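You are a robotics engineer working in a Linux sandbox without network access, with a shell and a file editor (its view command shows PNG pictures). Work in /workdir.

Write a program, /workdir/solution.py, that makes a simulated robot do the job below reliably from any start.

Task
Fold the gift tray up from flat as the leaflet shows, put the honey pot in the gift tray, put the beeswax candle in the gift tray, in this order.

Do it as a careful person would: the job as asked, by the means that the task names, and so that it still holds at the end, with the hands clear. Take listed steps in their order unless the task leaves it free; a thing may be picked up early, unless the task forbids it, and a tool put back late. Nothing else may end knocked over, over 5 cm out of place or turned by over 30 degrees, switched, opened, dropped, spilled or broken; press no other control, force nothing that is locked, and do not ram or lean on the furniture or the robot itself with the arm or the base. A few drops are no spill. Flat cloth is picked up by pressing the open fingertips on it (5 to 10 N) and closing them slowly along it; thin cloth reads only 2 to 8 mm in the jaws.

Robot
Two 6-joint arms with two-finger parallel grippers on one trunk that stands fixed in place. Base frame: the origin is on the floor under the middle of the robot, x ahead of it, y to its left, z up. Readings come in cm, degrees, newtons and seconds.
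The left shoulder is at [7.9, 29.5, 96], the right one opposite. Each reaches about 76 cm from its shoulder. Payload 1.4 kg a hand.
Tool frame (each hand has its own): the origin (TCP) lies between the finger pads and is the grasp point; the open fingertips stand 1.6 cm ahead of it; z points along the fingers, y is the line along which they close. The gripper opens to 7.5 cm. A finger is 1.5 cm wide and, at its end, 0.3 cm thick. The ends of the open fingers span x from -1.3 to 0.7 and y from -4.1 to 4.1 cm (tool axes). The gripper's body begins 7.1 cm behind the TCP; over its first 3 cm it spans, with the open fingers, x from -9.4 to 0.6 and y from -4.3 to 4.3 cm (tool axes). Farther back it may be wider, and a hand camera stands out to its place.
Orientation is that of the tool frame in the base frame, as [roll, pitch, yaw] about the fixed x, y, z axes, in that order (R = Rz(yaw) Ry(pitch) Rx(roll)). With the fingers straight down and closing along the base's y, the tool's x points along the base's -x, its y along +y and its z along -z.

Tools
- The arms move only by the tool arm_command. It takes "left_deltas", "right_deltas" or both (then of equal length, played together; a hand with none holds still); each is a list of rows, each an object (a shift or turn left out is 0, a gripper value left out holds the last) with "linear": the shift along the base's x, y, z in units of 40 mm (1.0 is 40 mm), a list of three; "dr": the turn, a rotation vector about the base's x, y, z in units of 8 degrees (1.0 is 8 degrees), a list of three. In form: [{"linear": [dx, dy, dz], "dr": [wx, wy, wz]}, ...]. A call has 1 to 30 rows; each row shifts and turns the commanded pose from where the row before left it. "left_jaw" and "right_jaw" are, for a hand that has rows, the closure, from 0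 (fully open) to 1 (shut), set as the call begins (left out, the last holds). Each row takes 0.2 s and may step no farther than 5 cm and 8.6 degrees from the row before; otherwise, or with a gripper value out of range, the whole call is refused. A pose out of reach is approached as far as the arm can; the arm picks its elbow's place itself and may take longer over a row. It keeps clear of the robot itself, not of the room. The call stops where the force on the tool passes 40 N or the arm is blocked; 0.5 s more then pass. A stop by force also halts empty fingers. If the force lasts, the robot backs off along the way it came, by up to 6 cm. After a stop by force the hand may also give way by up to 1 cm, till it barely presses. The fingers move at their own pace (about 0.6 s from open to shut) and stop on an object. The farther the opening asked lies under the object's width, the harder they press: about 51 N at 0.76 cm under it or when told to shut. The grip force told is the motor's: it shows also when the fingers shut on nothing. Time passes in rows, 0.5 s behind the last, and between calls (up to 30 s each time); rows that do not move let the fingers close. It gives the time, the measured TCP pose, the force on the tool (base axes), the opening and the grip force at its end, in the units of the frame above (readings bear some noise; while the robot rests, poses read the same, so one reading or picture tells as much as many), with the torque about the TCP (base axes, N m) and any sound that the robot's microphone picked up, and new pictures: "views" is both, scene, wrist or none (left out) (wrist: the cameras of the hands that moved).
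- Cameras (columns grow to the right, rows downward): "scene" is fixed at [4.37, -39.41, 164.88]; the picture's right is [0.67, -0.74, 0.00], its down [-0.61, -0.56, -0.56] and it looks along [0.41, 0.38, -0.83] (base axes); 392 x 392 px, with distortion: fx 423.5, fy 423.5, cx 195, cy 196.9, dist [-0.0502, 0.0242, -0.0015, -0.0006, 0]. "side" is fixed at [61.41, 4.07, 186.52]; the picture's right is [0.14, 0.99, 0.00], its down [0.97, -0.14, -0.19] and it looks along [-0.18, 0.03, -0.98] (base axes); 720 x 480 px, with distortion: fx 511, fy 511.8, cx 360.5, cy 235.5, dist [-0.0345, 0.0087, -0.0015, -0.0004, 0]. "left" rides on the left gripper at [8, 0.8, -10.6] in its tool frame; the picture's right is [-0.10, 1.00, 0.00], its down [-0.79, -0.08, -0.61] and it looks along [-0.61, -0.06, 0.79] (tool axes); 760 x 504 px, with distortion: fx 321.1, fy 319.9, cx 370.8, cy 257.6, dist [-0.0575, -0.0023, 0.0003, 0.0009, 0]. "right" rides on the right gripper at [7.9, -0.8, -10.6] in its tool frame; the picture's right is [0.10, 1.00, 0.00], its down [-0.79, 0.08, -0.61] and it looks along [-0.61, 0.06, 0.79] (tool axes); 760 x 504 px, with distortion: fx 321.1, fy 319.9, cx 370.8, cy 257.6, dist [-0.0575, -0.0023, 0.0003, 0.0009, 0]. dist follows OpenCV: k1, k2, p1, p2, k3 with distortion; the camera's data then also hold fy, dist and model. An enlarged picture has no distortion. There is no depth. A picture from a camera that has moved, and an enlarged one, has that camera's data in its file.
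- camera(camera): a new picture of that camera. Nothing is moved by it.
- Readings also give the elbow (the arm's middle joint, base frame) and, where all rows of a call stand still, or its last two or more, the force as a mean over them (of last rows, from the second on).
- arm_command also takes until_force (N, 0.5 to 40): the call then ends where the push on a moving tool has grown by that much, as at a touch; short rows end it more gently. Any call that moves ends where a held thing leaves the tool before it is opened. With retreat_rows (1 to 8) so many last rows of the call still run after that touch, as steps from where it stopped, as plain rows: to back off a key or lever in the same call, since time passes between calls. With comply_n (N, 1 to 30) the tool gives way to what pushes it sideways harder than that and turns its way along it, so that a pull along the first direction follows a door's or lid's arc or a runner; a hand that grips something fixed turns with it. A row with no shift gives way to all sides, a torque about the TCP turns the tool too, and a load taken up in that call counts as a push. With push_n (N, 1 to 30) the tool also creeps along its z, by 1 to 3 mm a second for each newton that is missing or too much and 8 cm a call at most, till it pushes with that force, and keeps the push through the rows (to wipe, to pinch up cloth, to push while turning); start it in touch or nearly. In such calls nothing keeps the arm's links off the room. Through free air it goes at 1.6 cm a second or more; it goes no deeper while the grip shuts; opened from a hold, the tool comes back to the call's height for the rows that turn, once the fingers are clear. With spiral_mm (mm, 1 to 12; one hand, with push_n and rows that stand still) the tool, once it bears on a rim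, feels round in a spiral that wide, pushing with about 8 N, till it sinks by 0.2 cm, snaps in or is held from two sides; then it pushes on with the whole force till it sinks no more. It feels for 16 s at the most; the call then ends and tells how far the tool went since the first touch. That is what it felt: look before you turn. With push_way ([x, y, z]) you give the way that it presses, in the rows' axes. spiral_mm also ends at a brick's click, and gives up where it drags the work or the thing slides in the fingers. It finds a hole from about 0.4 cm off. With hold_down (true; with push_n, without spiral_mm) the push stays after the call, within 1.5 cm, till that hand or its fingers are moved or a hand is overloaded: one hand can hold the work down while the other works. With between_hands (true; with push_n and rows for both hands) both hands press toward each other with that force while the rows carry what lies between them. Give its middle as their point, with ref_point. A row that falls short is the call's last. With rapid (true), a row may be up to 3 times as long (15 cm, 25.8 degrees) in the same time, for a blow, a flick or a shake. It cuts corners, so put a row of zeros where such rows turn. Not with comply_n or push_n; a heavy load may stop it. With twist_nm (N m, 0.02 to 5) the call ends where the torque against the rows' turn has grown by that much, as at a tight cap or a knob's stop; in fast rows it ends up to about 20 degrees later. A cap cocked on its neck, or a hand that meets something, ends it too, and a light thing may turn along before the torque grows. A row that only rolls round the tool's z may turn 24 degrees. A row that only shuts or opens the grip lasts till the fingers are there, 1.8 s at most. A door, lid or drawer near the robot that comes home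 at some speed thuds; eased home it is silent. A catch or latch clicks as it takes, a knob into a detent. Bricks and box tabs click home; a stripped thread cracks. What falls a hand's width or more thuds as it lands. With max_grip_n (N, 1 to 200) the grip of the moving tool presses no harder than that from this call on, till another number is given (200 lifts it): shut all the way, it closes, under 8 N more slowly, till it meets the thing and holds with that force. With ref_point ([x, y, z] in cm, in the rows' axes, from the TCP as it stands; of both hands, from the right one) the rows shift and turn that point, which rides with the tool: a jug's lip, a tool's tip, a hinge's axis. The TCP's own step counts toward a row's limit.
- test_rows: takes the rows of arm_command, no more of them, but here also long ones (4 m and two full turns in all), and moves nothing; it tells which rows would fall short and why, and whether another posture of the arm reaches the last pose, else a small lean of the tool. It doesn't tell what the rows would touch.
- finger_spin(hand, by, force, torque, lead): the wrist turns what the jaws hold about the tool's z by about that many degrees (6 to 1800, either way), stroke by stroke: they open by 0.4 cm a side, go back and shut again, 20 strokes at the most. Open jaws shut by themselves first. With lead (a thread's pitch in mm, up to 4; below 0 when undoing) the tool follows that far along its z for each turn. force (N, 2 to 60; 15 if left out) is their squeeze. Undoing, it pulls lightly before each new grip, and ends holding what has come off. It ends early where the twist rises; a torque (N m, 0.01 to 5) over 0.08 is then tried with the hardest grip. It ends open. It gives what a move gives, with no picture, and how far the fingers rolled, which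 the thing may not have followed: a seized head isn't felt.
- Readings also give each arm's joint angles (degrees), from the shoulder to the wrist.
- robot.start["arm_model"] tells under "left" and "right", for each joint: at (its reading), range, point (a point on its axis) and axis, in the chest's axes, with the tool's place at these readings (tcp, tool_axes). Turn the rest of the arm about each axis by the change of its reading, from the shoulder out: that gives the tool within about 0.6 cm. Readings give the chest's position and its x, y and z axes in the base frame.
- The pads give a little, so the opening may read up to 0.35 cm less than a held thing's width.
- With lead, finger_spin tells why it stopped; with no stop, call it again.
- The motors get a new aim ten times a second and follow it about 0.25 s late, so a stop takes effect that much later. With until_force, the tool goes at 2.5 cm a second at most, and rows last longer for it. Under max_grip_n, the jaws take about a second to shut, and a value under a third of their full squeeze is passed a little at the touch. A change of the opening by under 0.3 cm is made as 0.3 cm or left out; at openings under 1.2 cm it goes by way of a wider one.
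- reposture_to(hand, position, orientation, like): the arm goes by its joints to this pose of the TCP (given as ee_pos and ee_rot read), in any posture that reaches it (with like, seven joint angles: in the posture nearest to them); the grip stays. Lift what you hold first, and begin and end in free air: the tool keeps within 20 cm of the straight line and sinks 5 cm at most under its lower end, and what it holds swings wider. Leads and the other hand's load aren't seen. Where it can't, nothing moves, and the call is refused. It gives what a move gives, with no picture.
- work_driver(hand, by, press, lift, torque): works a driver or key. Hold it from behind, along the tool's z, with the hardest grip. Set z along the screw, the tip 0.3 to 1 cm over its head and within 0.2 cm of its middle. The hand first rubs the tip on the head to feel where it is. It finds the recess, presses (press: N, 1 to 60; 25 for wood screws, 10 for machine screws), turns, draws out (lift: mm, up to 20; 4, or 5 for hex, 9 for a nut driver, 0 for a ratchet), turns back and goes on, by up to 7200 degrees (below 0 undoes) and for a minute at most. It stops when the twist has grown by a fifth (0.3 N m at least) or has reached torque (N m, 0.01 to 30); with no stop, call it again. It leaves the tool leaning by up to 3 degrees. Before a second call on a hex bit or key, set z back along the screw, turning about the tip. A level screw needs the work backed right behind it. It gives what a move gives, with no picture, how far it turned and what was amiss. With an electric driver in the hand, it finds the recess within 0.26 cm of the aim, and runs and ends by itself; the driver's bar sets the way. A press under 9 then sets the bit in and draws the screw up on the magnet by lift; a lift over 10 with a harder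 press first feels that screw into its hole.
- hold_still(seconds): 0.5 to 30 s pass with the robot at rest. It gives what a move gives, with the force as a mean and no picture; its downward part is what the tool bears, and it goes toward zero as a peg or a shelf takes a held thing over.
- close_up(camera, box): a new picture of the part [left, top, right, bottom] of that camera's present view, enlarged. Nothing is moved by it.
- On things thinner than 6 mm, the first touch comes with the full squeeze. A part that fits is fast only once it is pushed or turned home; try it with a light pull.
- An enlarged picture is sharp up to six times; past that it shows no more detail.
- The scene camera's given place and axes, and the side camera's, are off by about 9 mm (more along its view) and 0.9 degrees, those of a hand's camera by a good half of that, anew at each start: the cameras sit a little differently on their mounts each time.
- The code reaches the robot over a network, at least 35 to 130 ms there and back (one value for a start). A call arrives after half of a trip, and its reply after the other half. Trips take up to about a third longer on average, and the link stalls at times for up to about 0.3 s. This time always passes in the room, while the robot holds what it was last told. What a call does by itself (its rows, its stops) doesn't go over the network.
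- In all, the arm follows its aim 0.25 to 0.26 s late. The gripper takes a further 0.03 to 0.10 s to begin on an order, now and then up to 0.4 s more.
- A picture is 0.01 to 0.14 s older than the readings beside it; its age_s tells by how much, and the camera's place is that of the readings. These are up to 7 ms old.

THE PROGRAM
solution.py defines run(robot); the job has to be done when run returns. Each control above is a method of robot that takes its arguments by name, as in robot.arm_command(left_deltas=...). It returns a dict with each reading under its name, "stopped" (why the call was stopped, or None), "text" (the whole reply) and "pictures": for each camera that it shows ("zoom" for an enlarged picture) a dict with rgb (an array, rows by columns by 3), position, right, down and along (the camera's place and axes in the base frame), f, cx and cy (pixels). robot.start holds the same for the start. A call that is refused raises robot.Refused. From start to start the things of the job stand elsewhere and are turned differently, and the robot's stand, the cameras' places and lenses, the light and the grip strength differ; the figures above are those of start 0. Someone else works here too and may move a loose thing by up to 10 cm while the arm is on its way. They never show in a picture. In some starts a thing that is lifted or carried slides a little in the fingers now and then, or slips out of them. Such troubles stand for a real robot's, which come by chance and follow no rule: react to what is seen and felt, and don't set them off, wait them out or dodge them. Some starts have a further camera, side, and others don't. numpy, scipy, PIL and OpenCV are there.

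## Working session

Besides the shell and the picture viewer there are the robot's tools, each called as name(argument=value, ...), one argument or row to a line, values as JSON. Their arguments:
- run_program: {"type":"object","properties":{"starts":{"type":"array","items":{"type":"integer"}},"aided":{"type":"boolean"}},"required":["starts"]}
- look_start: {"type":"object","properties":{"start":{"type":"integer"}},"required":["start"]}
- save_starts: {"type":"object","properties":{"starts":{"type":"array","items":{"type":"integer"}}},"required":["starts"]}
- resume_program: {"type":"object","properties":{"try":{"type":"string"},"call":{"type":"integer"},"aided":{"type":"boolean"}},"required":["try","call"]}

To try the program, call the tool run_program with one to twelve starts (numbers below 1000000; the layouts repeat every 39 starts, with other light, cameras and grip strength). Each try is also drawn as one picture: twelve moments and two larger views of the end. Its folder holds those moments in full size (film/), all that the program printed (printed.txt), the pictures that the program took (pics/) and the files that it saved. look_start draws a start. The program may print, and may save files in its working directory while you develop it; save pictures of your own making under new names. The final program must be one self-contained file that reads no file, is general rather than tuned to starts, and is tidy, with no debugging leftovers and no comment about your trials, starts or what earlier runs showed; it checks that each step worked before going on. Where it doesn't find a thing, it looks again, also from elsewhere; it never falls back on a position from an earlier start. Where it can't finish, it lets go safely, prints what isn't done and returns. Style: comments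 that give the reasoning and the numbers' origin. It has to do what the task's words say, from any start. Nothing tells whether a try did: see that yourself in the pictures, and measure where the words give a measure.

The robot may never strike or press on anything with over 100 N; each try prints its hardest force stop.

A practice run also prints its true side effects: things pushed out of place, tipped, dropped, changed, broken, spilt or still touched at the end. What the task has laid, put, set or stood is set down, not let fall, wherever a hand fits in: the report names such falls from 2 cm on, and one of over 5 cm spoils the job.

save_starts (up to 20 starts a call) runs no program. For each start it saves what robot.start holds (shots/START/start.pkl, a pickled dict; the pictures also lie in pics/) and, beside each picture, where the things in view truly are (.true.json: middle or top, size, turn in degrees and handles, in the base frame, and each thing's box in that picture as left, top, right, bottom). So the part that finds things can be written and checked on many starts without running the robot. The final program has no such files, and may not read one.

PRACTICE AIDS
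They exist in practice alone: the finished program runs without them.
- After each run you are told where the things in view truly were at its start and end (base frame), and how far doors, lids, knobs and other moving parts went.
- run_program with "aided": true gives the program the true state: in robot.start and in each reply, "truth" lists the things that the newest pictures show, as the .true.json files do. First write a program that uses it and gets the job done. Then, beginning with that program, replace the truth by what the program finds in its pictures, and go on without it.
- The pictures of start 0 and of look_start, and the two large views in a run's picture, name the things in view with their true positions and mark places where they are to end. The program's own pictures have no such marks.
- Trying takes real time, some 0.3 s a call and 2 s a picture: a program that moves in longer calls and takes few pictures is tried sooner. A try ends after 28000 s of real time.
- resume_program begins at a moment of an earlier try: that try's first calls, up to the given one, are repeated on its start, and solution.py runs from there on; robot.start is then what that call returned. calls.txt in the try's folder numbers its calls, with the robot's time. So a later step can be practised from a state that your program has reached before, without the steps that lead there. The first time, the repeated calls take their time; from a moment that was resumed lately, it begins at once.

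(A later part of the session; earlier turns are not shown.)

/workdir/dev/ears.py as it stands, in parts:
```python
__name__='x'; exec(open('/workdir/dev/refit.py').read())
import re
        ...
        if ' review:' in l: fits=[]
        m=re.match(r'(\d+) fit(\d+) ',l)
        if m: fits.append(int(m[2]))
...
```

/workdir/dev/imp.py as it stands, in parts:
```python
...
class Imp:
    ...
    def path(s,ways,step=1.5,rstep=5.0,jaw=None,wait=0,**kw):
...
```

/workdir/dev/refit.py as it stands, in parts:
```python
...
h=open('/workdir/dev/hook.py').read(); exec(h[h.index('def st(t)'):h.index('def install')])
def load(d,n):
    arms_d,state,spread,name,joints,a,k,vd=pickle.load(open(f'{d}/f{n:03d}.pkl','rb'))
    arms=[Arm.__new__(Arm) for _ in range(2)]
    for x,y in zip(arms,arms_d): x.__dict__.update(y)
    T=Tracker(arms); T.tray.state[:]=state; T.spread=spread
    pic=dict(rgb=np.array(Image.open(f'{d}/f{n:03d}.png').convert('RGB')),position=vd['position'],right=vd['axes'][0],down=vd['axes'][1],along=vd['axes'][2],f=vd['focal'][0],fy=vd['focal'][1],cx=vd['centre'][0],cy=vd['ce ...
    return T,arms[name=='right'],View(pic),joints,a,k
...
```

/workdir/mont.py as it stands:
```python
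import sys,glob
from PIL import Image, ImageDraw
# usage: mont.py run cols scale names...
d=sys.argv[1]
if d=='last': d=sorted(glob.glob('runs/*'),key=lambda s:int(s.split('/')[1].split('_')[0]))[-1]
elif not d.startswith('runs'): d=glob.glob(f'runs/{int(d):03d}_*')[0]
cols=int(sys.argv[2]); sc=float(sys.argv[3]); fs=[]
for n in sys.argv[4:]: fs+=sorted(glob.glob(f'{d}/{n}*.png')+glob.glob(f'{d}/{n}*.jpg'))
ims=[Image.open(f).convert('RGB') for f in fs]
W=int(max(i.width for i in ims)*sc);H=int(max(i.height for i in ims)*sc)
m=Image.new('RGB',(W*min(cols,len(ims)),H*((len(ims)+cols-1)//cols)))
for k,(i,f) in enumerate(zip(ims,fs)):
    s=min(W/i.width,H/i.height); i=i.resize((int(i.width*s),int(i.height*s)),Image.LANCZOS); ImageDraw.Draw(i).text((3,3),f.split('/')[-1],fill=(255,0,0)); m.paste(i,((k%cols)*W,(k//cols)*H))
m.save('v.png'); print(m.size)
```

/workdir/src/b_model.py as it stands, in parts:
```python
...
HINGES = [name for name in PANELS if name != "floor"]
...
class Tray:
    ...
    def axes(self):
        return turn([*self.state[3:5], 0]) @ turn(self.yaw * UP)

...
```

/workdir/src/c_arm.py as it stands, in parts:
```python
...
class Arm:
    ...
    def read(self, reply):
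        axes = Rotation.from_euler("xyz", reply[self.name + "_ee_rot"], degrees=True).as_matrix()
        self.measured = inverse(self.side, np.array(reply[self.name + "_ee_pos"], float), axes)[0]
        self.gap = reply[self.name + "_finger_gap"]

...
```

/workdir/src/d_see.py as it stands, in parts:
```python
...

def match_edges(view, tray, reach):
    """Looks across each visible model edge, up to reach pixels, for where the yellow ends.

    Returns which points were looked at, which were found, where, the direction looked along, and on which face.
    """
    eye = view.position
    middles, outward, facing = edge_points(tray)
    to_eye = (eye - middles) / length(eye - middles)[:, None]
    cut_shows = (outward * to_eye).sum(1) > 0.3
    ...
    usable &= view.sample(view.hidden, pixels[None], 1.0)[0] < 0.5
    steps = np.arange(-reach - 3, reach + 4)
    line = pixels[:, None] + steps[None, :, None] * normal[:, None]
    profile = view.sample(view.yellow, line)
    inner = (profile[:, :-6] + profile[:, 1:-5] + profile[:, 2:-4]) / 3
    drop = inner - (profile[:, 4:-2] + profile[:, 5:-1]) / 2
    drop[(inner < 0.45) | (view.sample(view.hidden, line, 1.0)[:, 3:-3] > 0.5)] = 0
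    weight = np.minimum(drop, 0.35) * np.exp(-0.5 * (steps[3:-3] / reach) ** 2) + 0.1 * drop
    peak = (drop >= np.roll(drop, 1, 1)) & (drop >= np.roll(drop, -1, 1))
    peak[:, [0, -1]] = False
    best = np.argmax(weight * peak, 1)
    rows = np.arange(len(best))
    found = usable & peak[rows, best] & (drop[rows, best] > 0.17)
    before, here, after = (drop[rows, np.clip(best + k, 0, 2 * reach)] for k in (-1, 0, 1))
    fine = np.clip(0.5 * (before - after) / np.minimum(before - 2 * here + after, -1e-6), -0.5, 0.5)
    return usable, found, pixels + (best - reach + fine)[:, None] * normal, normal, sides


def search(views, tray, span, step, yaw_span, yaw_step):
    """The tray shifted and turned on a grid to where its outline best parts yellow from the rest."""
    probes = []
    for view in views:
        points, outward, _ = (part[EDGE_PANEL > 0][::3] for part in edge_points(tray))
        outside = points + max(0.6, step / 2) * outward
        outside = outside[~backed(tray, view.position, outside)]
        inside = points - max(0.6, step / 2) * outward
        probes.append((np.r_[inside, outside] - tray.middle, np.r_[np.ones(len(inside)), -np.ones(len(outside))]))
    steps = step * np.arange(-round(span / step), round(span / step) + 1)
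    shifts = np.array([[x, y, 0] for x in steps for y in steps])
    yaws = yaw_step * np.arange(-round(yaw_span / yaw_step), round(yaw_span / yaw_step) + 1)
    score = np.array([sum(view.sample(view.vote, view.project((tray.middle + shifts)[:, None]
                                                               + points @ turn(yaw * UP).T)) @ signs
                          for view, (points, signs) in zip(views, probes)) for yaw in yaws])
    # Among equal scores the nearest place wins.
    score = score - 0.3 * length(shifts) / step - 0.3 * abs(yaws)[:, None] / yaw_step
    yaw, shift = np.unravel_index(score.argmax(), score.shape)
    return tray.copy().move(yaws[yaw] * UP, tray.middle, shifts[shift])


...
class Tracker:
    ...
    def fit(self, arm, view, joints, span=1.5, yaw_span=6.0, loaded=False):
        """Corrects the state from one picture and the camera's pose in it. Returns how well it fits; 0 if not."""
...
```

```bash
cd /workdir && sed -n '/=== step 14 /,/=== step 19 /p' runs/066_start81/out.txt | grep -v "^[0-9]* fit.*ok.*[0-9]$" | cut -c1-230
```

```text
=== step 14 call 258 t441
>>> raise_end [1]
   choose rock the tray 144 best 1.6 took 1.6 [('wall', 1)] l cam89 tilt57 way-95 r cam166 tilt25 way74
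260 t448 begin_alone:1197 l 30.1,-3.4,6.8 off -0.3,0.1,0.2 0° gap 3.01
260 t448 begin_alone:1197 r 35.8,-20.2,29.6 off -0.0,0.3,-0.0 0° gap 3.01
263 t450 take:1415 l 30.8,-2.8,2.4 off -0.1,0.1,0.3 0° gap 3.01
264 t452 take:1416 l 30.8,-2.8,2.4 off 0.1,-0.0,0.3 0° gap 0.19
265 t453 swing:1292 l 31.3,-2.9,2.7 off 0.2,-0.0,0.4 1° gap 0.19
266 t458 raise_end:1639 l 31.3,6.4,11.9 off 0.1,0.4,0.0 2° gap 0.19
268 t466 raise_end:1641 l 31.3,-2.9,2.7 off 0.3,-0.4,0.3 1° gap 0.19
269 t468 let_go:1309 l 31.3,-2.9,2.7 off 0.1,-0.1,0.4 1° gap 3.01
270 t469 let_go:1310 l 31.6,-3.5,7.2 off 0.1,-0.1,-0.5 0° gap 3.01
   !! 271 ['left hand out of reach, approached as far as the arm can=row 1 (row 1: the arm would meet the other arm; short by 2.7 cm and 1.0 degrees)']
271 t470 review:1207 l 31.4,-3.2,7.3 off 0.0,0.0,0.0 0° gap 3.01
271 t470 review:1207 r 35.9,-20.1,29.8 off 0.0,0.0,0.0 0° gap 3.01
FAILED a move ended early (left hand out of reach, approached as far as the arm can) review:1207 travel:960
272 t471 back_off:1875 l 31.4,-3.2,7.3 off 0.0,-0.1,0.3 0° gap 4.99
273 t473 back_off:1875 r 35.9,-20.1,29.8 off 0.0,-0.0,0.0 0° gap 5.02
275 t476 back_off:1884 r 35.5,-26.0,32.6 off -0.3,-0.4,0.6 1° gap 5.02
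277 t482 back_off:1884 l 31.7,26.0,14.0 off 0.2,-0.5,1.8 2° gap 4.99
280 t488 review:1207 l 35.8,20.6,29.6 off -0.1,0.1,-0.2 1° gap 4.99
280 t488 review:1207 r 35.8,-20.3,29.6 off 0.0,-0.1,-0.4 1° gap 5.02
   notice h [46.4 37.4] T[46.1, 36.5, 77.2] b [ 45.6 -26.8] T[44.3, -27.4, 76.7] 0.0s
<<< (37.1,0.1,-0.0) y89.1 W81/87 E88/88/89/85 O33/1/1/1/0/0 | T (36.3,-0.6,0.0) y88.0 W92/89 E90/91/89/89 O33/1/1/0/0/0 edge 24.0
=== step 15 call 282 t488
>>> raise_end [-1]
   choose rock the tray 144 best 1.6 took 1.6 [('wall', 1)] r cam-90 tilt57 way94 l cam-166 tilt28 way-80
284 t494 begin_alone:1197 r 30.4,3.9,6.8 off -0.4,-0.1,0.0 0° gap 3.01
284 t494 begin_alone:1197 l 36.1,20.6,29.6 off -0.2,0.1,-0.2 1° gap 4.99
287 t496 take:1415 r 31.2,3.2,2.4 off -0.8,0.5,3.0 0° gap 2.98
288 t498 take:1416 r 31.2,3.2,2.4 off 0.7,0.4,3.3 3° gap 0.0
FAILED the fingers missed the card raise_end:1634 take:1416 pinch:1306
289 t499 back_off:1875 l 36.1,20.6,29.6 off -0.1,0.1,-0.2 1° gap 7.01
291 t502 back_off:1884 l 36.0,26.0,32.5 off -0.1,0.0,0.0 1° gap 7.01
294 t510 back_off:1884 r 31.2,-26.0,14.0 off -0.1,-0.0,0.1 1° gap 0.0
297 t516 review:1207 l 36.2,14.2,20.6 off -0.2,0.1,-0.1 1° gap 7.01
297 t516 review:1207 r 36.2,-14.0,20.6 off -0.1,-0.1,-0.3 1° gap 0.0
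   notice h [46.7 37.3] T[46.1, 36.5, 77.2] b [ 45.8 -27. ] T[44.3, -27.4, 76.7] 0.0s
<<< (37.4,-0.1,-0.0) y88.3 W81/87 E88/88/90/86 O32/2/2/1/0/0 | T (36.4,-0.7,0.0) y88.0 W92/89 E90/91/89/89 O33/1/1/0/0/0 edge 23.9
=== step 16 call 299 t516
>>> raise_end [-1]
   choose rock the tray 144 best 1.6 took 1.6 [('wall', 1)] r cam-91 tilt57 way93 l cam-166 tilt28 way-80
301 t523 begin_alone:1197 r 30.6,0.7,6.8 off -0.3,0.1,-0.4 1° gap 3.01
301 t523 begin_alone:1197 l 36.4,20.3,29.6 off -0.0,0.1,-0.1 0° gap 7.01
304 t525 take:1415 r 31.3,0.0,2.4 off -0.8,0.5,3.0 0° gap 2.98
305 t527 take:1416 r 31.3,0.0,2.4 off 0.7,0.4,3.2 3° gap 0.0
FAILED the fingers missed the card raise_end:1634 take:1416 pinch:1306
306 t528 back_off:1875 l 36.4,20.3,29.6 off -0.0,0.1,-0.0 0° gap 7.49
308 t530 back_off:1884 l 36.1,26.0,32.3 off 0.1,-0.0,-0.0 0° gap 7.49
310 t537 back_off:1884 r 31.4,-26.0,14.0 off -0.2,-0.1,0.1 1° gap 0.0
313 t544 review:1207 l 36.4,14.0,20.6 off 0.0,0.1,-0.3 1° gap 7.49
313 t544 review:1207 r 36.4,-14.2,20.6 off -0.1,-0.0,-0.2 1° gap 0.0
   notice h [46.7 37.3] T[46.1, 36.5, 77.2] b [ 45.8 -27. ] T[44.3, -27.4, 76.7] 0.0s
<<< (37.5,-0.2,-0.0) y88.0 W81/87 E88/90/89/86 O32/2/2/1/0/0 | T (36.6,-0.7,0.0) y87.0 W92/89 E90/91/89/89 O32/1/1/0/0/0 edge 23.9
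=== step 17 call 315 t544
>>> shift_tray []
   choose drag the tray 146 best 6.3 took 6.3 [('wall', 1)] l cam92 tilt18 way59 r cam165 tilt23 way65
317 t551 begin_alone:1197 l 30.8,-1.1,6.7 off -0.4,-0.1,-0.1 1° gap 2.98
317 t551 begin_alone:1197 r 36.6,-20.6,29.6 off -0.2,-0.0,0.2 0° gap 0.0
320 t553 take:1415 l 31.5,0.0,2.4 off -0.3,-0.3,3.0 2° gap 2.98
321 t554 take:1416 l 31.5,0.0,2.4 off 1.3,-0.4,3.3 5° gap 0.0
FAILED the fingers missed the card shift_tray:1477 drag:1496 take:1416 pinch:1306
323 t557 back_off:1884 r 35.9,-26.0,32.7 off 0.1,0.1,0.1 0° gap 0.0
325 t563 back_off:1884 l 32.0,26.0,14.0 off -0.2,0.0,0.1 0° gap 0.0
328 t570 review:1207 l 36.5,13.9,20.6 off -0.2,0.2,-0.2 1° gap 0.0
328 t570 review:1207 r 36.5,-14.3,20.6 off -0.1,-0.3,-0.4 1° gap 0.0
   notice h [46.6 37.4] T[46.1, 36.5, 77.2] b [ 46.  -26.9] T[44.3, -27.4, 76.7] 0.0s
<<< (38.4,0.5,-0.0) y87.3 W79/87 E88/89/89/87 O32/1/2/1/0/0 | T (37.4,-0.2,0.0) y86.0 W90/89 E90/91/89/89 O32/1/1/0/0/0 edge 24.0
=== step 18 call 330 t570
>>> raise_end [-1]
   choose rock the tray 144 best 1.6 took 1.6 [('wall', 1)] r cam-92 tilt57 way92 l cam-166 tilt28 way-80
332 t576 begin_alone:1197 r 31.4,-1.5,6.8 off -0.2,0.0,-0.1 0° gap 3.01
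332 t576 begin_alone:1197 l 37.4,20.9,29.6 off -0.2,0.1,-0.2 1° gap 0.0
335 t578 take:1415 r 32.1,-2.3,2.4 off -0.1,-0.0,0.1 0° gap 3.01
336 t580 take:1416 r 32.1,-2.3,2.4 off 0.0,0.1,0.0 0° gap 0.19
337 t582 swing:1292 r 32.7,-2.2,2.5 off 0.1,0.1,0.2 1° gap 0.19
338 t584 raise_end:1639 r 32.4,-7.8,6.4 off 0.4,-0.3,0.1 2° gap 0.19
340 t592 raise_end:1641 r 32.7,-2.2,2.5 off 0.4,0.7,0.3 2° gap 0.19
341 t594 let_go:1309 r 32.7,-2.2,2.5 off -0.0,0.0,0.2 0° gap 3.01
342 t595 let_go:1310 r 33.1,-1.6,6.9 off 0.1,0.0,-0.6 0° gap 3.01
343 t600 review:1207 l 37.4,14.6,20.6 off -0.1,0.1,-0.2 1° gap 0.0
343 t600 review:1207 r 37.4,-13.7,20.6 off 0.0,-0.1,-0.3 1° gap 3.01
   notice h [46.7 37.3] T[46.1, 36.5, 77.2] b [ 45.6 -27. ] T[44.3, -27.4, 76.7] 0.0s
<<< (38.7,0.6,0.0) y87.6 W91/87 E89/91/89/86 O31/2/2/33/1/1 | T (37.8,0.2,0.0) y87.0 W92/89 E90/90/89/88 O32/1/1/34/1/1 edge 24.0
=== step 19 call 345 t600
```

```bash
cd /workdir && sed -n '/=== step 14 /,/=== step 16 /p' runs/066_start81/out.txt | grep " fit" | cut -c1-110
```

```text
262 fit137 l ok 101/125 m0 (36.8,0.1,-0.0) y89.7 W81/87 E88/89/89/86 O1/0/0/1/-1/-1
262 fit138 r ok 80/83 m0 (36.8,0.1,-0.0) y89.7 W81/87 E88/88/89/86 O1/0/0/1/-1/-1
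282 fit139 l ok 210/249 m0 (37.2,0.1,-0.0) y89.4 W81/87 E87/89/88/86 O33/1/1/1/0/-1 | T (36.3,-0.6,0.0) y88.0 
282 fit140 r ok 183/210 m0 (37.1,0.1,-0.0) y89.1 W81/87 E88/88/89/85 O33/1/1/1/0/0
282 fit141 l ok 209/248 m0 (37.2,0.1,-0.0) y89.3 W81/87 E87/89/88/85 O33/2/1/1/0/-1
282 fit142 r ok 183/209 m0 (37.1,0.1,-0.0) y89.1 W81/87 E88/88/89/85 O33/2/1/1/0/0
282 fit143 l ok 209/248 m0 (37.2,0.1,-0.0) y89.3 W81/87 E87/89/88/85 O32/2/2/1/0/-1
282 fit144 r ok 183/209 m0 (37.1,0.1,-0.0) y89.1 W81/87 E88/88/89/85 O33/2/2/1/0/0
286 fit145 l ok 89/120 m0 (37.1,0.1,-0.0) y89.1 W81/87 E88/88/89/85 O33/2/1/1/0/0
286 fit146 r ok 118/131 m0 (37.2,0.1,-0.0) y89.1 W81/87 E88/88/90/85 O33/2/1/1/0/0
299 fit147 l ok 164/237 m0 (37.2,-0.1,0.0) y88.2 W80/87 E88/88/89/85 O32/2/2/33/0/0 | T (36.4,-0.7,0.0) y88.0 
299 fit148 r ok 220/251 m0 (37.4,-0.1,-0.0) y88.3 W81/87 E89/88/90/86 O33/2/2/1/-1/-1
299 fit149 l ok 197/231 m0 (37.3,-0.2,0.0) y88.2 W80/87 E87/88/89/85 O32/2/2/1/0/0
299 fit150 r ok 217/250 m0 (37.4,-0.1,-0.0) y88.3 W81/87 E88/88/90/86 O32/2/2/1/0/0
299 fit151 l ok 197/231 m0 (37.3,-0.1,0.0) y88.2 W80/87 E87/88/89/85 O32/2/2/0/1/0
299 fit152 r ok 217/250 m0 (37.4,-0.1,-0.0) y88.3 W81/87 E88/88/90/86 O32/2/2/0/0/0
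```

```bash
cd /workdir && sed -n '/=== step 10 /,/=== step 14 /p' runs/066_start81/out.txt | grep -E " fit|===" | cut -c1-140; python3 mont.py runs/066_start81 2 1 o149 o150 o139 o140
```

```text
=== step 10 call 186 t288
190 fit85 l ok 132/136 m0 (37.5,0.0,0.0) y90.2 W91/90 E-34/-34/-36/-37
190 fit86 r ok 259/277 m0 (37.4,0.1,0.0) y90.2 W91/89 E-34/-34/-36/-37 O0/0/0/0/0/-1
193 fit87 l ok 132/136 m0 (37.5,-0.1,0.0) y90.2 W91/90 E-34/-34/-36/-37 O0/0/0/0/0/-1 | T (36.4,-0.4,0.1) y89.0 W92/91 E-36/-36/-35/-35
204 fit88 l ok 267/279 m0 (37.3,0.3,-0.0) y91.5 W89/90 E89/-34/-36/-37 | T (36.1,-0.3,0.1) y91.0 W90/91 E91/-36/-35/-35
204 fit89 r ok 257/275 m0 (37.1,0.2,-0.0) y91.1 W89/89 E89/-34/-37/-37 O0/1/0/0/0/-1
204 fit90 l ok 265/279 m0 (37.3,0.3,0.0) y91.5 W89/90 E88/-34/-36/-37 O0/0/-1/0/0/0
204 fit91 r ok 258/276 m0 (37.1,0.2,-0.0) y91.1 W89/89 E89/-34/-37/-37 O0/1/0/0/0/-1
204 fit92 l ok 256/284 m0 (37.3,0.2,0.0) y91.5 W89/90 E45/-34/-36/-37 O0/0/-1/0/0/0
204 fit93 r ok 247/269 m0 (37.2,0.2,-0.0) y91.1 W89/89 E46/-34/-37/-37 O0/1/0/0/0/-1
204 fit94 l ok 255/285 m0 (37.3,0.3,0.0) y91.5 W89/90 E22/-34/-36/-37 O0/0/-1/0/0/0
204 fit95 r ok 246/269 m0 (37.2,0.2,-0.0) y91.2 W89/89 E23/-34/-37/-37 O0/1/0/0/0/-1
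204 fit96 l ok 256/290 m0 (37.3,0.3,0.0) y91.5 W89/90 E-33/-34/-36/-37 O0/0/-1/0/0/0
204 fit97 r ok 236/281 m0 (37.2,0.2,-0.0) y91.2 W89/89 E-33/-34/-36/-37 O0/0/0/0/0/-1
=== step 11 call 204 t326
208 fit98 l ok 158/181 m0 (37.1,0.2,0.0) y91.1 W89/89 E89/-34/-35/-35 O0/1/0/-1/1/0
208 fit99 r ok 237/260 m0 (37.1,0.2,0.0) y91.2 W90/89 E89/-34/-35/-36 O0/1/0/-1/1/0
211 fit100 l ok 153/177 m0 (37.0,0.2,0.0) y91.1 W90/90 E89/-34/-35/-35 O0/1/0/-1/1/0
222 fit101 l ok 239/262 m0 (37.2,0.3,-0.0) y91.6 W89/87 E89/-34/89/-35 O0/0/0/-1/1/0 | T (36.1,-0.3,0.1) y91.0 W90/89 E91/-36/90/-35
222 fit102 r ok 259/272 m0 (37.1,0.3,-0.0) y91.2 W89/87 E89/-34/89/-36 O0/1/0/-1/1/0
222 fit103 l ok 239/268 m0 (37.3,0.4,-0.0) y91.6 W89/87 E89/-34/49/-35 O0/0/0/-1/1/0
222 fit104 r ok 247/269 m0 (37.2,0.3,-0.0) y91.2 W89/87 E89/-34/50/-36 O0/1/0/0/1/0
222 fit105 l ok 240/268 m0 (37.2,0.3,-0.0) y91.6 W89/87 E89/-34/48/-35 O0/0/0/-1/1/0
222 fit106 r ok 246/268 m0 (37.1,0.3,-0.0) y91.2 W89/87 E89/-34/48/-36 O0/1/0/-1/1/0
222 fit107 l ok 229/262 m0 (37.2,0.3,0.0) y91.6 W89/87 E88/-34/25/-35 O0/0/0/-1/1/0
222 fit108 r ok 244/266 m0 (37.1,0.3,-0.0) y91.2 W89/87 E89/-34/25/-36 O0/1/0/-1/1/0
222 fit109 l ok 233/278 m0 (37.2,0.3,-0.0) y91.6 W89/87 E89/-34/-35/-35 O0/0/0/-1/1/0
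222 fit110 r ok 248/275 m0 (37.1,0.3,-0.0) y91.2 W89/87 E89/-34/-35/-36 O0/1/0/0/1/0
=== step 12 call 222 t365
226 fit111 l ok 223/258 m0 (37.1,0.2,-0.0) y91.3 W89/87 E89/-34/89/-36 O0/0/0/-1/1/0
226 fit112 r ok 153/160 m0 (37.1,0.2,0.0) y91.4 W90/87 E89/-34/89/-36 O0/0/0/-1/1/0
229 fit113 r ok 151/159 m0 (37.1,0.3,0.0) y91.7 W90/87 E89/-34/89/-36 | T (36.1,-0.3,0.0) y91.0 W90/89 E91/-36/90/-35
240 fit114 l ok 212/246 m0 (37.0,0.2,-0.0) y90.9 W82/86 E88/95/89/-36 | T (35.9,-0.4,0.0) y90.0 W90/89 E91/91/90/-35
240 fit115 r ok 251/263 m0 (36.9,0.2,-0.0) y90.3 W81/86 E89/89/90/-36 O1/0/0/0/0/0
240 fit116 l ok 212/246 m0 (37.0,0.2,-0.0) y90.9 W82/86 E88/64/89/-36
240 fit117 r ok 246/264 m0 (36.9,0.2,-0.0) y90.3 W81/87 E89/64/90/-36 O1/0/0/0/0/0
240 fit118 l ok 211/239 m0 (37.0,0.2,-0.0) y90.9 W82/86 E88/43/89/-36 O0/0/0/0/1/0
240 fit119 r ok 247/268 m0 (36.9,0.2,-0.0) y90.3 W81/87 E89/42/90/-36 O1/0/0/0/0/0
240 fit120 l ok 209/233 m0 (37.0,0.2,-0.0) y90.9 W82/86 E88/13/89/-36
240 fit121 r ok 246/267 m0 (36.9,0.2,-0.0) y90.3 W81/87 E89/13/90/-36 O1/0/0/0/0/0
240 fit122 l ok 211/258 m0 (37.0,0.2,-0.0) y90.9 W82/87 E88/-34/89/-36
240 fit123 r ok 246/284 m0 (36.9,0.2,-0.0) y90.3 W81/87 E89/-33/90/-36 O1/0/0/0/0/0
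=== step 13 call 240 t402
244 fit124 l ok 159/228 m0 (36.8,0.1,-0.0) y90.4 W81/86 E89/90/90/-36 O1/0/-1/1/0/0
244 fit125 r ok 114/154 m0 (36.8,0.2,-0.0) y90.5 W82/86 E89/89/90/-36 O1/0/-1/2/-1/-2
247 fit126 r ok 117/154 m0 (36.9,0.3,-0.0) y90.5 W82/86 E89/88/90/-36 O1/0/-1/3/-2/-3
258 fit127 l ok 210/244 m0 (36.9,0.2,-0.0) y90.1 W81/87 E88/89/89/83 O0/0/-1/2/-2/-2 | T (35.8,-0.3,0.0) y89.0 W90/89 E91/91/90/89
258 fit128 r ok 224/248 m0 (36.8,0.2,-0.0) y89.7 W81/87 E88/88/89/86 O1/0/0/2/-1/-2
258 fit129 l ok 211/243 m0 (36.9,0.2,-0.0) y90.1 W81/87 E88/89/89/73 O1/0/-1/2/-2/-2
258 fit130 r ok 224/246 m0 (36.8,0.2,-0.0) y89.7 W81/87 E88/88/89/85 O1/0/0/2/-1/-2
258 fit131 l ok 205/241 m0 (36.9,0.2,-0.0) y90.1 W81/87 E88/88/89/50 O1/0/-1/3/-2/-2
258 fit132 r ok 221/251 m0 (36.8,0.2,-0.0) y89.7 W81/87 E88/88/89/51 O1/0/0/2/-1/-2
258 fit133 l ok 201/237 m0 (36.9,0.2,-0.0) y90.1 W81/87 E88/89/89/28 O1/0/-1/3/-2/-2
258 fit134 r ok 212/246 m0 (36.8,0.2,-0.0) y89.7 W81/87 E89/88/89/28 O1/0/0/2/-1/-2
258 fit135 l ok 207/247 m0 (36.9,0.2,-0.0) y90.1 W81/87 E88/89/89/-36 O0/0/-1/2/-2/-2
258 fit136 r ok 215/261 m0 (36.8,0.2,-0.0) y89.7 W81/87 E88/89/89/-36 O1/0/0/2/-1/-1
=== step 14 call 258 t441
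(1520, 1008)
```

View /workdir/v.png

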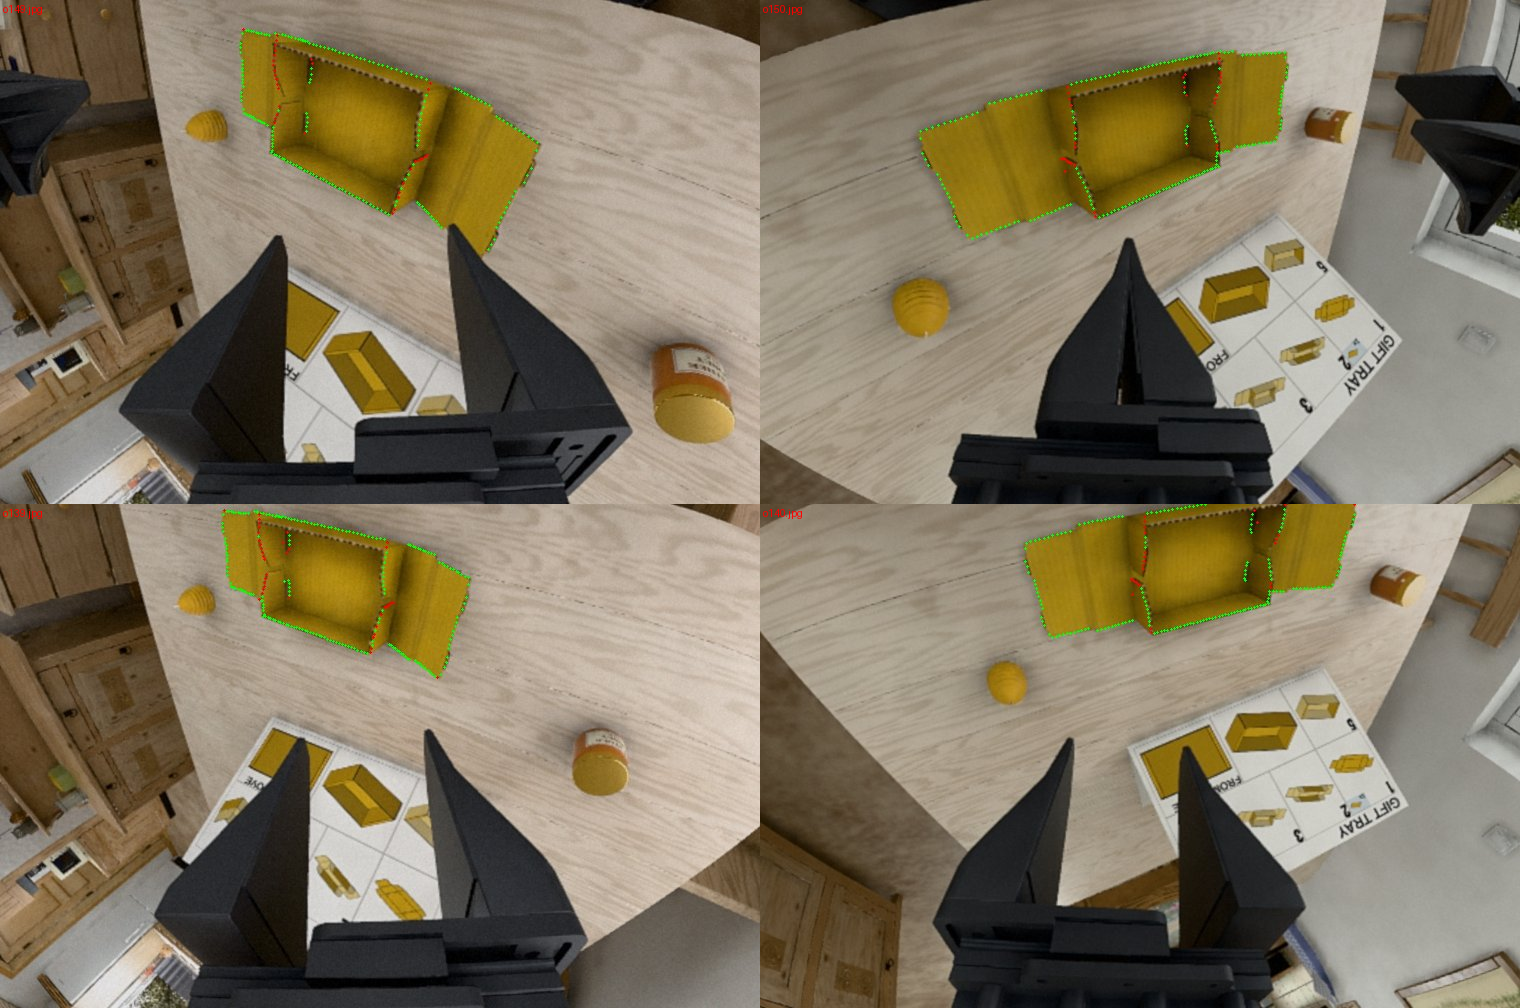

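```bash
cd /workdir && cat dev/refit.py; cat dev/truth.py | head -50; python3 - <<'E'
from PIL import Image
a=[Image.open(f'/workdir/runs/066_start81/f{n}.png').crop(b).resize((880,440),Image.BICUBIC) for n,b in ((114,(250,10,470,120)),(115,(280,20,500,130)))]
im=Image.new('RGB',(880,880)); [im.paste(x,(0,440*i)) for i,x in enumerate(a)]; im.save('/workdir/v.png')
E
```

```text
# refit.py run n...: repeats saved fits offline with the present code; overlays go to r/NNN.jpg and v.png
import pickle,sys,glob,copy,time,json,os
from PIL import Image
for n in sorted(glob.glob('/workdir/src/*.py')): exec(compile(open(n).read(),n,'exec'))
exec(open('/workdir/dev/truth.py').read())
h=open('/workdir/dev/hook.py').read(); exec(h[h.index('def st(t)'):h.index('def install')])
def load(d,n):
    arms_d,state,spread,name,joints,a,k,vd=pickle.load(open(f'{d}/f{n:03d}.pkl','rb'))
    arms=[Arm.__new__(Arm) for _ in range(2)]
    for x,y in zip(arms,arms_d): x.__dict__.update(y)
    T=Tracker(arms); T.tray.state[:]=state; T.spread=spread
    pic=dict(rgb=np.array(Image.open(f'{d}/f{n:03d}.png').convert('RGB')),position=vd['position'],right=vd['axes'][0],down=vd['axes'][1],along=vd['axes'][2],f=vd['focal'][0],fy=vd['focal'][1],cx=vd['centre'][0],cy=vd['centre'][1],dist=vd['dist'])
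    return T,arms[name=='right'],View(pic),joints,a,k
if __name__=='__main__':
    d=glob.glob(f'/workdir/runs/{int(sys.argv[1]):03d}_*')[0]; ims=[]
    for n in map(int,sys.argv[2:]):
        T,arm,view,joints,a,k=load(d,n); pre=st(T.tray); t=time.time(); ok=T.fit(arm,view,joints,*a,**k)
        print(n,pre[pre.find(' W'):],'->','ok' if ok else 'BAD','%d/%d m%.0f'%(T.quality[1],T.quality[0],T.quality[2]),st(T.tray),'%.2fs'%(time.time()-t)); ims.append(draw(view,T.tray))
    ims=ims[:6]; ims+=[ims[0]*0]*(len(ims)%2); Image.fromarray(np.vstack([np.hstack(ims[i:i+2]) for i in range(0,len(ims),2)])).save('/workdir/v.png')
np.set_printoptions(precision=2,suppress=True,linewidth=220)
TN={('wall',-1):'front wall',('wall',1):'back wall'}
for e,en in((-1,'left'),(1,'right')):
    for s,sn in((-1,'front'),(1,'back')): TN['ear',e,s]=f'{en} {sn} ear'
    TN['outer',e]=f'{en} outer wall'; TN['top',e]=f'{en} wall top'; TN['inner',e]=f'{en} inner wall'
def true_tray(truth,like=None):
    """truth as a Tray; with like, in that tray's sense of u (nan where unseen)"""
    T={t['name'].replace('gift tray ',''):t for t in truth}
    g=T.get('gift tray',{'centre':[np.nan]*3,'yaw':np.nan,'tilt':np.nan})
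    tr=Tray(np.r_[g['centre'][:2],g['centre'][2]-0.1,g['tilt'],0,g['yaw'],np.full(12,np.nan)]); f=1
    if like is not None:
        votes=[]
        for h,n in TN.items():
            if n in T and h[0] in('wall','outer'):
                l=like.local(np.array(T[n]['pivot'])); votes.append(np.sign(l[1 if h[0]=='wall' else 0])*h[1])
        if (abs(wrap(g['yaw']-like.yaw))>90 if 'gift tray' in T else sum(votes)<0): f=-1; tr.state[5]=wrap(tr.yaw+180)
    for h,n in TN.items():
        if n in T: tr[(h[0],)+tuple(f*x for x in h[1:])]=T[n]['now']
    return tr
def draw(view,tray,reach=3):
    im=view.rgb.copy(); us,fo,px,nm,sd=match_edges(view,tray,reach)
    P=view.project(edge_points(tray,sd)[0])
    for p,u,f in zip(P,us,fo):
        if u: cv2.circle(im,(int(round(p[0])),int(round(p[1]))),1,(0,255,0) if f else (255,0,0),-1)
    return im
```

View /workdir/v.png

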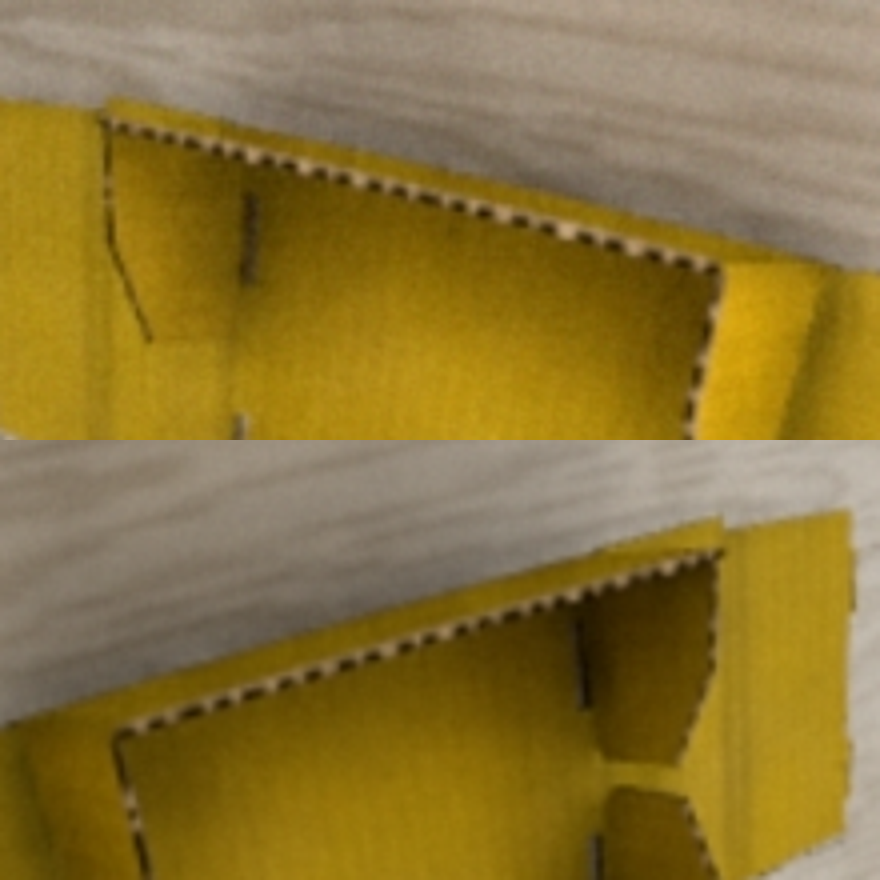

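```bash
cd /workdir && cat > dev/e15.py <<'E'
# re-fits every review with variants of match_edges and compares walls and ears with the truth
import sys,re
__n=__name__; __name__='x'; exec(open('/workdir/dev/refit.py').read()); __name__=__n
import inspect
src=open('/workdir/src/d_see.py').read(); me=src[src.index('def match_edges'):src.index('def search')]
V={'old':me}
V['first']=me.replace("    peak = (drop >=","    weight[thin] = (drop[thin] > 0.17) * (2 * reach + 1 - np.arange(2 * reach + 1))\n    peak = (drop >=")
exec(open('/workdir/dev/variants.py').read()) if os.path.exists('/workdir/dev/variants.py') else 0
def cases(pattern):
    for d in sorted(glob.glob(pattern)):
        fits=[]
        for l in open(d+'/out.txt'):
            m=re.match(r'(\d+) fit(\d+) ',l)
            if m: fits.append((int(m[1]),int(m[2])))
            if l.startswith('<<<') and fits:
                t=l.split('| T')[1]; W=re.search(r'W([-\d]+)/([-\d]+)',t); E=re.search(r'E([-\d]+)/([-\d]+)/([-\d]+)/([-\d]+)',t)
                ns=[n for c,n in fits if c==fits[-1][0]][:2]
                if W and E and len(ns)==2 and min(map(int,W.groups()))>40: yield d,ns,np.array([*map(int,W.groups()+E.groups())],float)
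                fits=[]
name=sys.argv[1]; exec(V[name]); push=float(sys.argv[3]) if len(sys.argv)>3 else 0
H=[('wall',1),('wall',-1)]+[h for h in HINGES if h[0]=='ear']
R=[]
for d,ns,true in cases('/workdir/runs/'+sys.argv[2]+'*'):
    T,arm,view,joints,a,k=load(d,ns[0]); _,_,view2,joints2,a2,k2=load(d,ns[1])
    if T.spread[36,36]<1 or arm is not T.arms[0]: continue
    pre=np.array([T.tray[h] for h in H]); near=0 if T.tray.axes[0,1]<0 else 1
    if abs(pre-true)[2:].max()>30: continue
    if push: T.tray[H[near]]=true[near]+push
    ok=T.fit(arm,view,joints,*a,**k),T.fit(T.arms[1],view2,joints2,*a2,**k2)
    e=np.array([T.tray[h] for h in H])-true; R.append(np.r_[e[near],e[1-near],e[2:]])
    if abs(e).max()>5 or not all(ok): print(d[14:],ns,true,np.round(e),ok if not all(ok) else '')
R=np.array(R); print(name,len(R),'mean',R.mean(0),'sd',R.std(0),'>5:',(abs(R)>5).sum(0))
E
(python3 dev/e15.py old '06[46]' > /tmp/a 2>&1 & python3 dev/e15.py first '06[46]' > /tmp/b 2>&1; wait); cat /tmp/a; echo; cat /tmp/b
```

```text
064_start13 [63, 64] [ 91.  92. -35. -35. -36. -36.] [ -2. -10.  -1.  -2.   6.  15.] 
064_start13 [146, 147] [89. 89. 92. 89. 90. 89.] [-2. -7. -1.  1. -0. -2.] 
064_start13 [154, 155] [89. 89. 92. 89. 90. 89.] [-2. -7. -1.  1.  0. -2.] 
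064_start29 [81, 82] [ 92.  91. -37. -37. -34. -34.] [-1. -2. 13.  1. -1. -2.] 
064_start29 [105, 106] [ 82.  89.  73. -37.  90. -34.] [-0. -1. 13.  0. -1. -2.] 
064_start29 [118, 119] [ 91.  89.  73.  91.  90. -33.] [-1. -1. 12. -1. -1. -3.] 
064_start29 [131, 132] [91. 90. 73. 91. 90. 90.] [-1. -2.  7. -1. -1. -3.] 
064_start38 [119, 120] [89. 90. 86. 80. 90. 90.] [-0. -2. -2.  6. -1. -2.] 
064_start41 [74, 75] [ 91.  64. -34. -34.   1.   1.] [-10.  -2.  12.   7.  -1.  -0.] 
064_start41 [146, 147] [89. 89. 90. 74. 90. 90.] [ 1. -1. -1. 14. -1. -2.] 
064_start41 [158, 159] [89. 89. 90. 74. 89. 90.] [ 0. -1. -1. 14.  1. -3.] 
064_start55 [62, 63] [ 92.  64. -36. -36.   1.   1.] [-10.  -3.  11.   8.   0.  -0.] 
064_start55 [97, 98] [ 89.  89.  74. -36.  90. -37.] [-1. -1. 12.  2. -1. -2.] 
064_start55 [110, 111] [ 91.  89.  74.  91.  90. -37.] [-1. -1.  8. -1. -1. -2.] 
064_start55 [136, 137] [87. 90. 91. 73. 90. 90.] [-0. -2. -2. 17. -1. -2.] 
064_start55 [148, 149] [89. 90. 90. 74. 89. 90.] [-0. -2. -1. 16.  1. -3.] 
064_start55 [156, 157] [89. 90. 90. 89. 89. 89.] [-8. -2. -1. -0.  0. -2.] 
064_start61 [120, 121] [ 85.  90.  73. -33.  90. -37.] [-1. -2. 14.  1. -1. -1.] 
064_start61 [133, 134] [ 90.  90.  73.  90.  90. -37.] [-9. -2.  9. -1. -1. -2.] 
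066_start101 [123, 124] [ 90.  89.  90.  91.  90. -34.] [-9. -2. -2. -3. -1. -2.] 
066_start101 [136, 137] [89. 89. 90. 91. 90. 89.] [-8. -3. -2. -1. -1. -1.] 
066_start79 [143, 144] [89. 88. 90. 91. 88. 90.] [-7. -2. -2. -1.  2. -3.] 
066_start81 [66, 67] [ 92.  63. -36. -36.   0.   0.] [-11.  -2.  11.   7.   1.   0.] 
066_start81 [114, 115] [ 90.  89.  91.  91.  90. -35.] [-9. -3. -2. -2. -0. -1.] 
066_start81 [127, 128] [90. 89. 91. 91. 90. 89.] [-9. -2. -3. -3. -1. -3.] 
066_start81 [139, 140] [92. 89. 90. 91. 89. 89.] [-11.  -2.  -2.  -3.   0.  -4.] 
066_start81 [147, 148] [92. 89. 90. 91. 89. 89.] [-11.  -2.  -1.  -3.   1.  -3.] 
066_start81 [155, 156] [92. 89. 90. 91. 89. 89.] [-11.  -2.  -2.  -1.   0.  -3.] 
066_start81 [163, 164] [90. 89. 90. 91. 89. 89.] [-11.  -2.  -2.  -2.   0.  -2.] 
066_start83 [59, 60] [54. 63.  0.  0.  0.  1.] [-0. -2. -0.  1.  1. -1.] (0, np.float64(92.5))
old 196 mean [-1.28 -1.74  0.01  0.98 -0.19 -1.29] sd [2.58 0.51 3.21 2.67 0.98 1.59] >5: [17  0 11  8  1  1]

064_start13 [63, 64] [ 91.  92. -35. -35. -36. -36.] [-1. -0. -1. -2.  1. 18.] 
064_start29 [81, 82] [ 92.  91. -37. -37. -34. -34.] [-1. -2. 13.  1. -1. -2.] 
064_start29 [105, 106] [ 82.  89.  73. -37.  90. -34.] [-0. -1. 13.  0. -1. -2.] 
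064_start29 [118, 119] [ 91.  89.  73.  91.  90. -33.] [-1. -1. 12. -1. -1. -3.] 
064_start29 [131, 132] [91. 90. 73. 91. 90. 90.] [-1. -2.  7. -1. -1. -3.] 
064_start38 [58, 59] [ 92.  63. -36. -36.   1.   0.] [-1. -2. 17.  2.  0. -0.] 
064_start38 [119, 120] [89. 90. 86. 80. 90. 90.] [-0. -2. -2.  6. -1. -3.] 
064_start41 [74, 75] [ 91.  64. -34. -34.   1.   1.] [-1. -2. 16.  2. -1. -0.] 
064_start41 [146, 147] [89. 89. 90. 74. 90. 90.] [ 1. -1. -1. 14. -1. -2.] 
064_start41 [158, 159] [89. 89. 90. 74. 89. 90.] [ 0. -1. -1. 14.  1. -3.] 
064_start55 [62, 63] [ 92.  64. -36. -36.   1.   1.] [-1. -3. 17.  3.  0. -0.] 
064_start55 [97, 98] [ 89.  89.  74. -36.  90. -37.] [-1. -1. 12.  2. -1. -2.] 
064_start55 [110, 111] [ 91.  89.  74.  91.  90. -37.] [-1. -1.  8. -1. -1. -2.] 
064_start55 [136, 137] [87. 90. 91. 73. 90. 90.] [-0. -2. -2. 17. -1. -2.] 
064_start55 [148, 149] [89. 90. 90. 74. 89. 90.] [-0. -2. -1. 16.  1. -3.] 
064_start61 [120, 121] [ 85.  90.  73. -33.  90. -37.] [-1. -2. 14.  1. -1. -1.] 
064_start61 [133, 134] [ 90.  90.  73.  90.  90. -37.] [-1. -2. 13. -1. -0. -2.] 
066_start81 [66, 67] [ 92.  63. -36. -36.   0.   0.] [-1. -2. 18.  3.  1.  0.] 
066_start83 [59, 60] [54. 63.  0.  0.  0.  1.] [-0. -2. -0.  1.  1. -1.] (0, np.float64(92.5))
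first 196 mean [-0.5  -1.68  0.21  0.95 -0.23 -1.28] sd [0.61 0.63 3.79 2.52 0.84 1.78] >5: [ 0  0 12  5  0  1]
```

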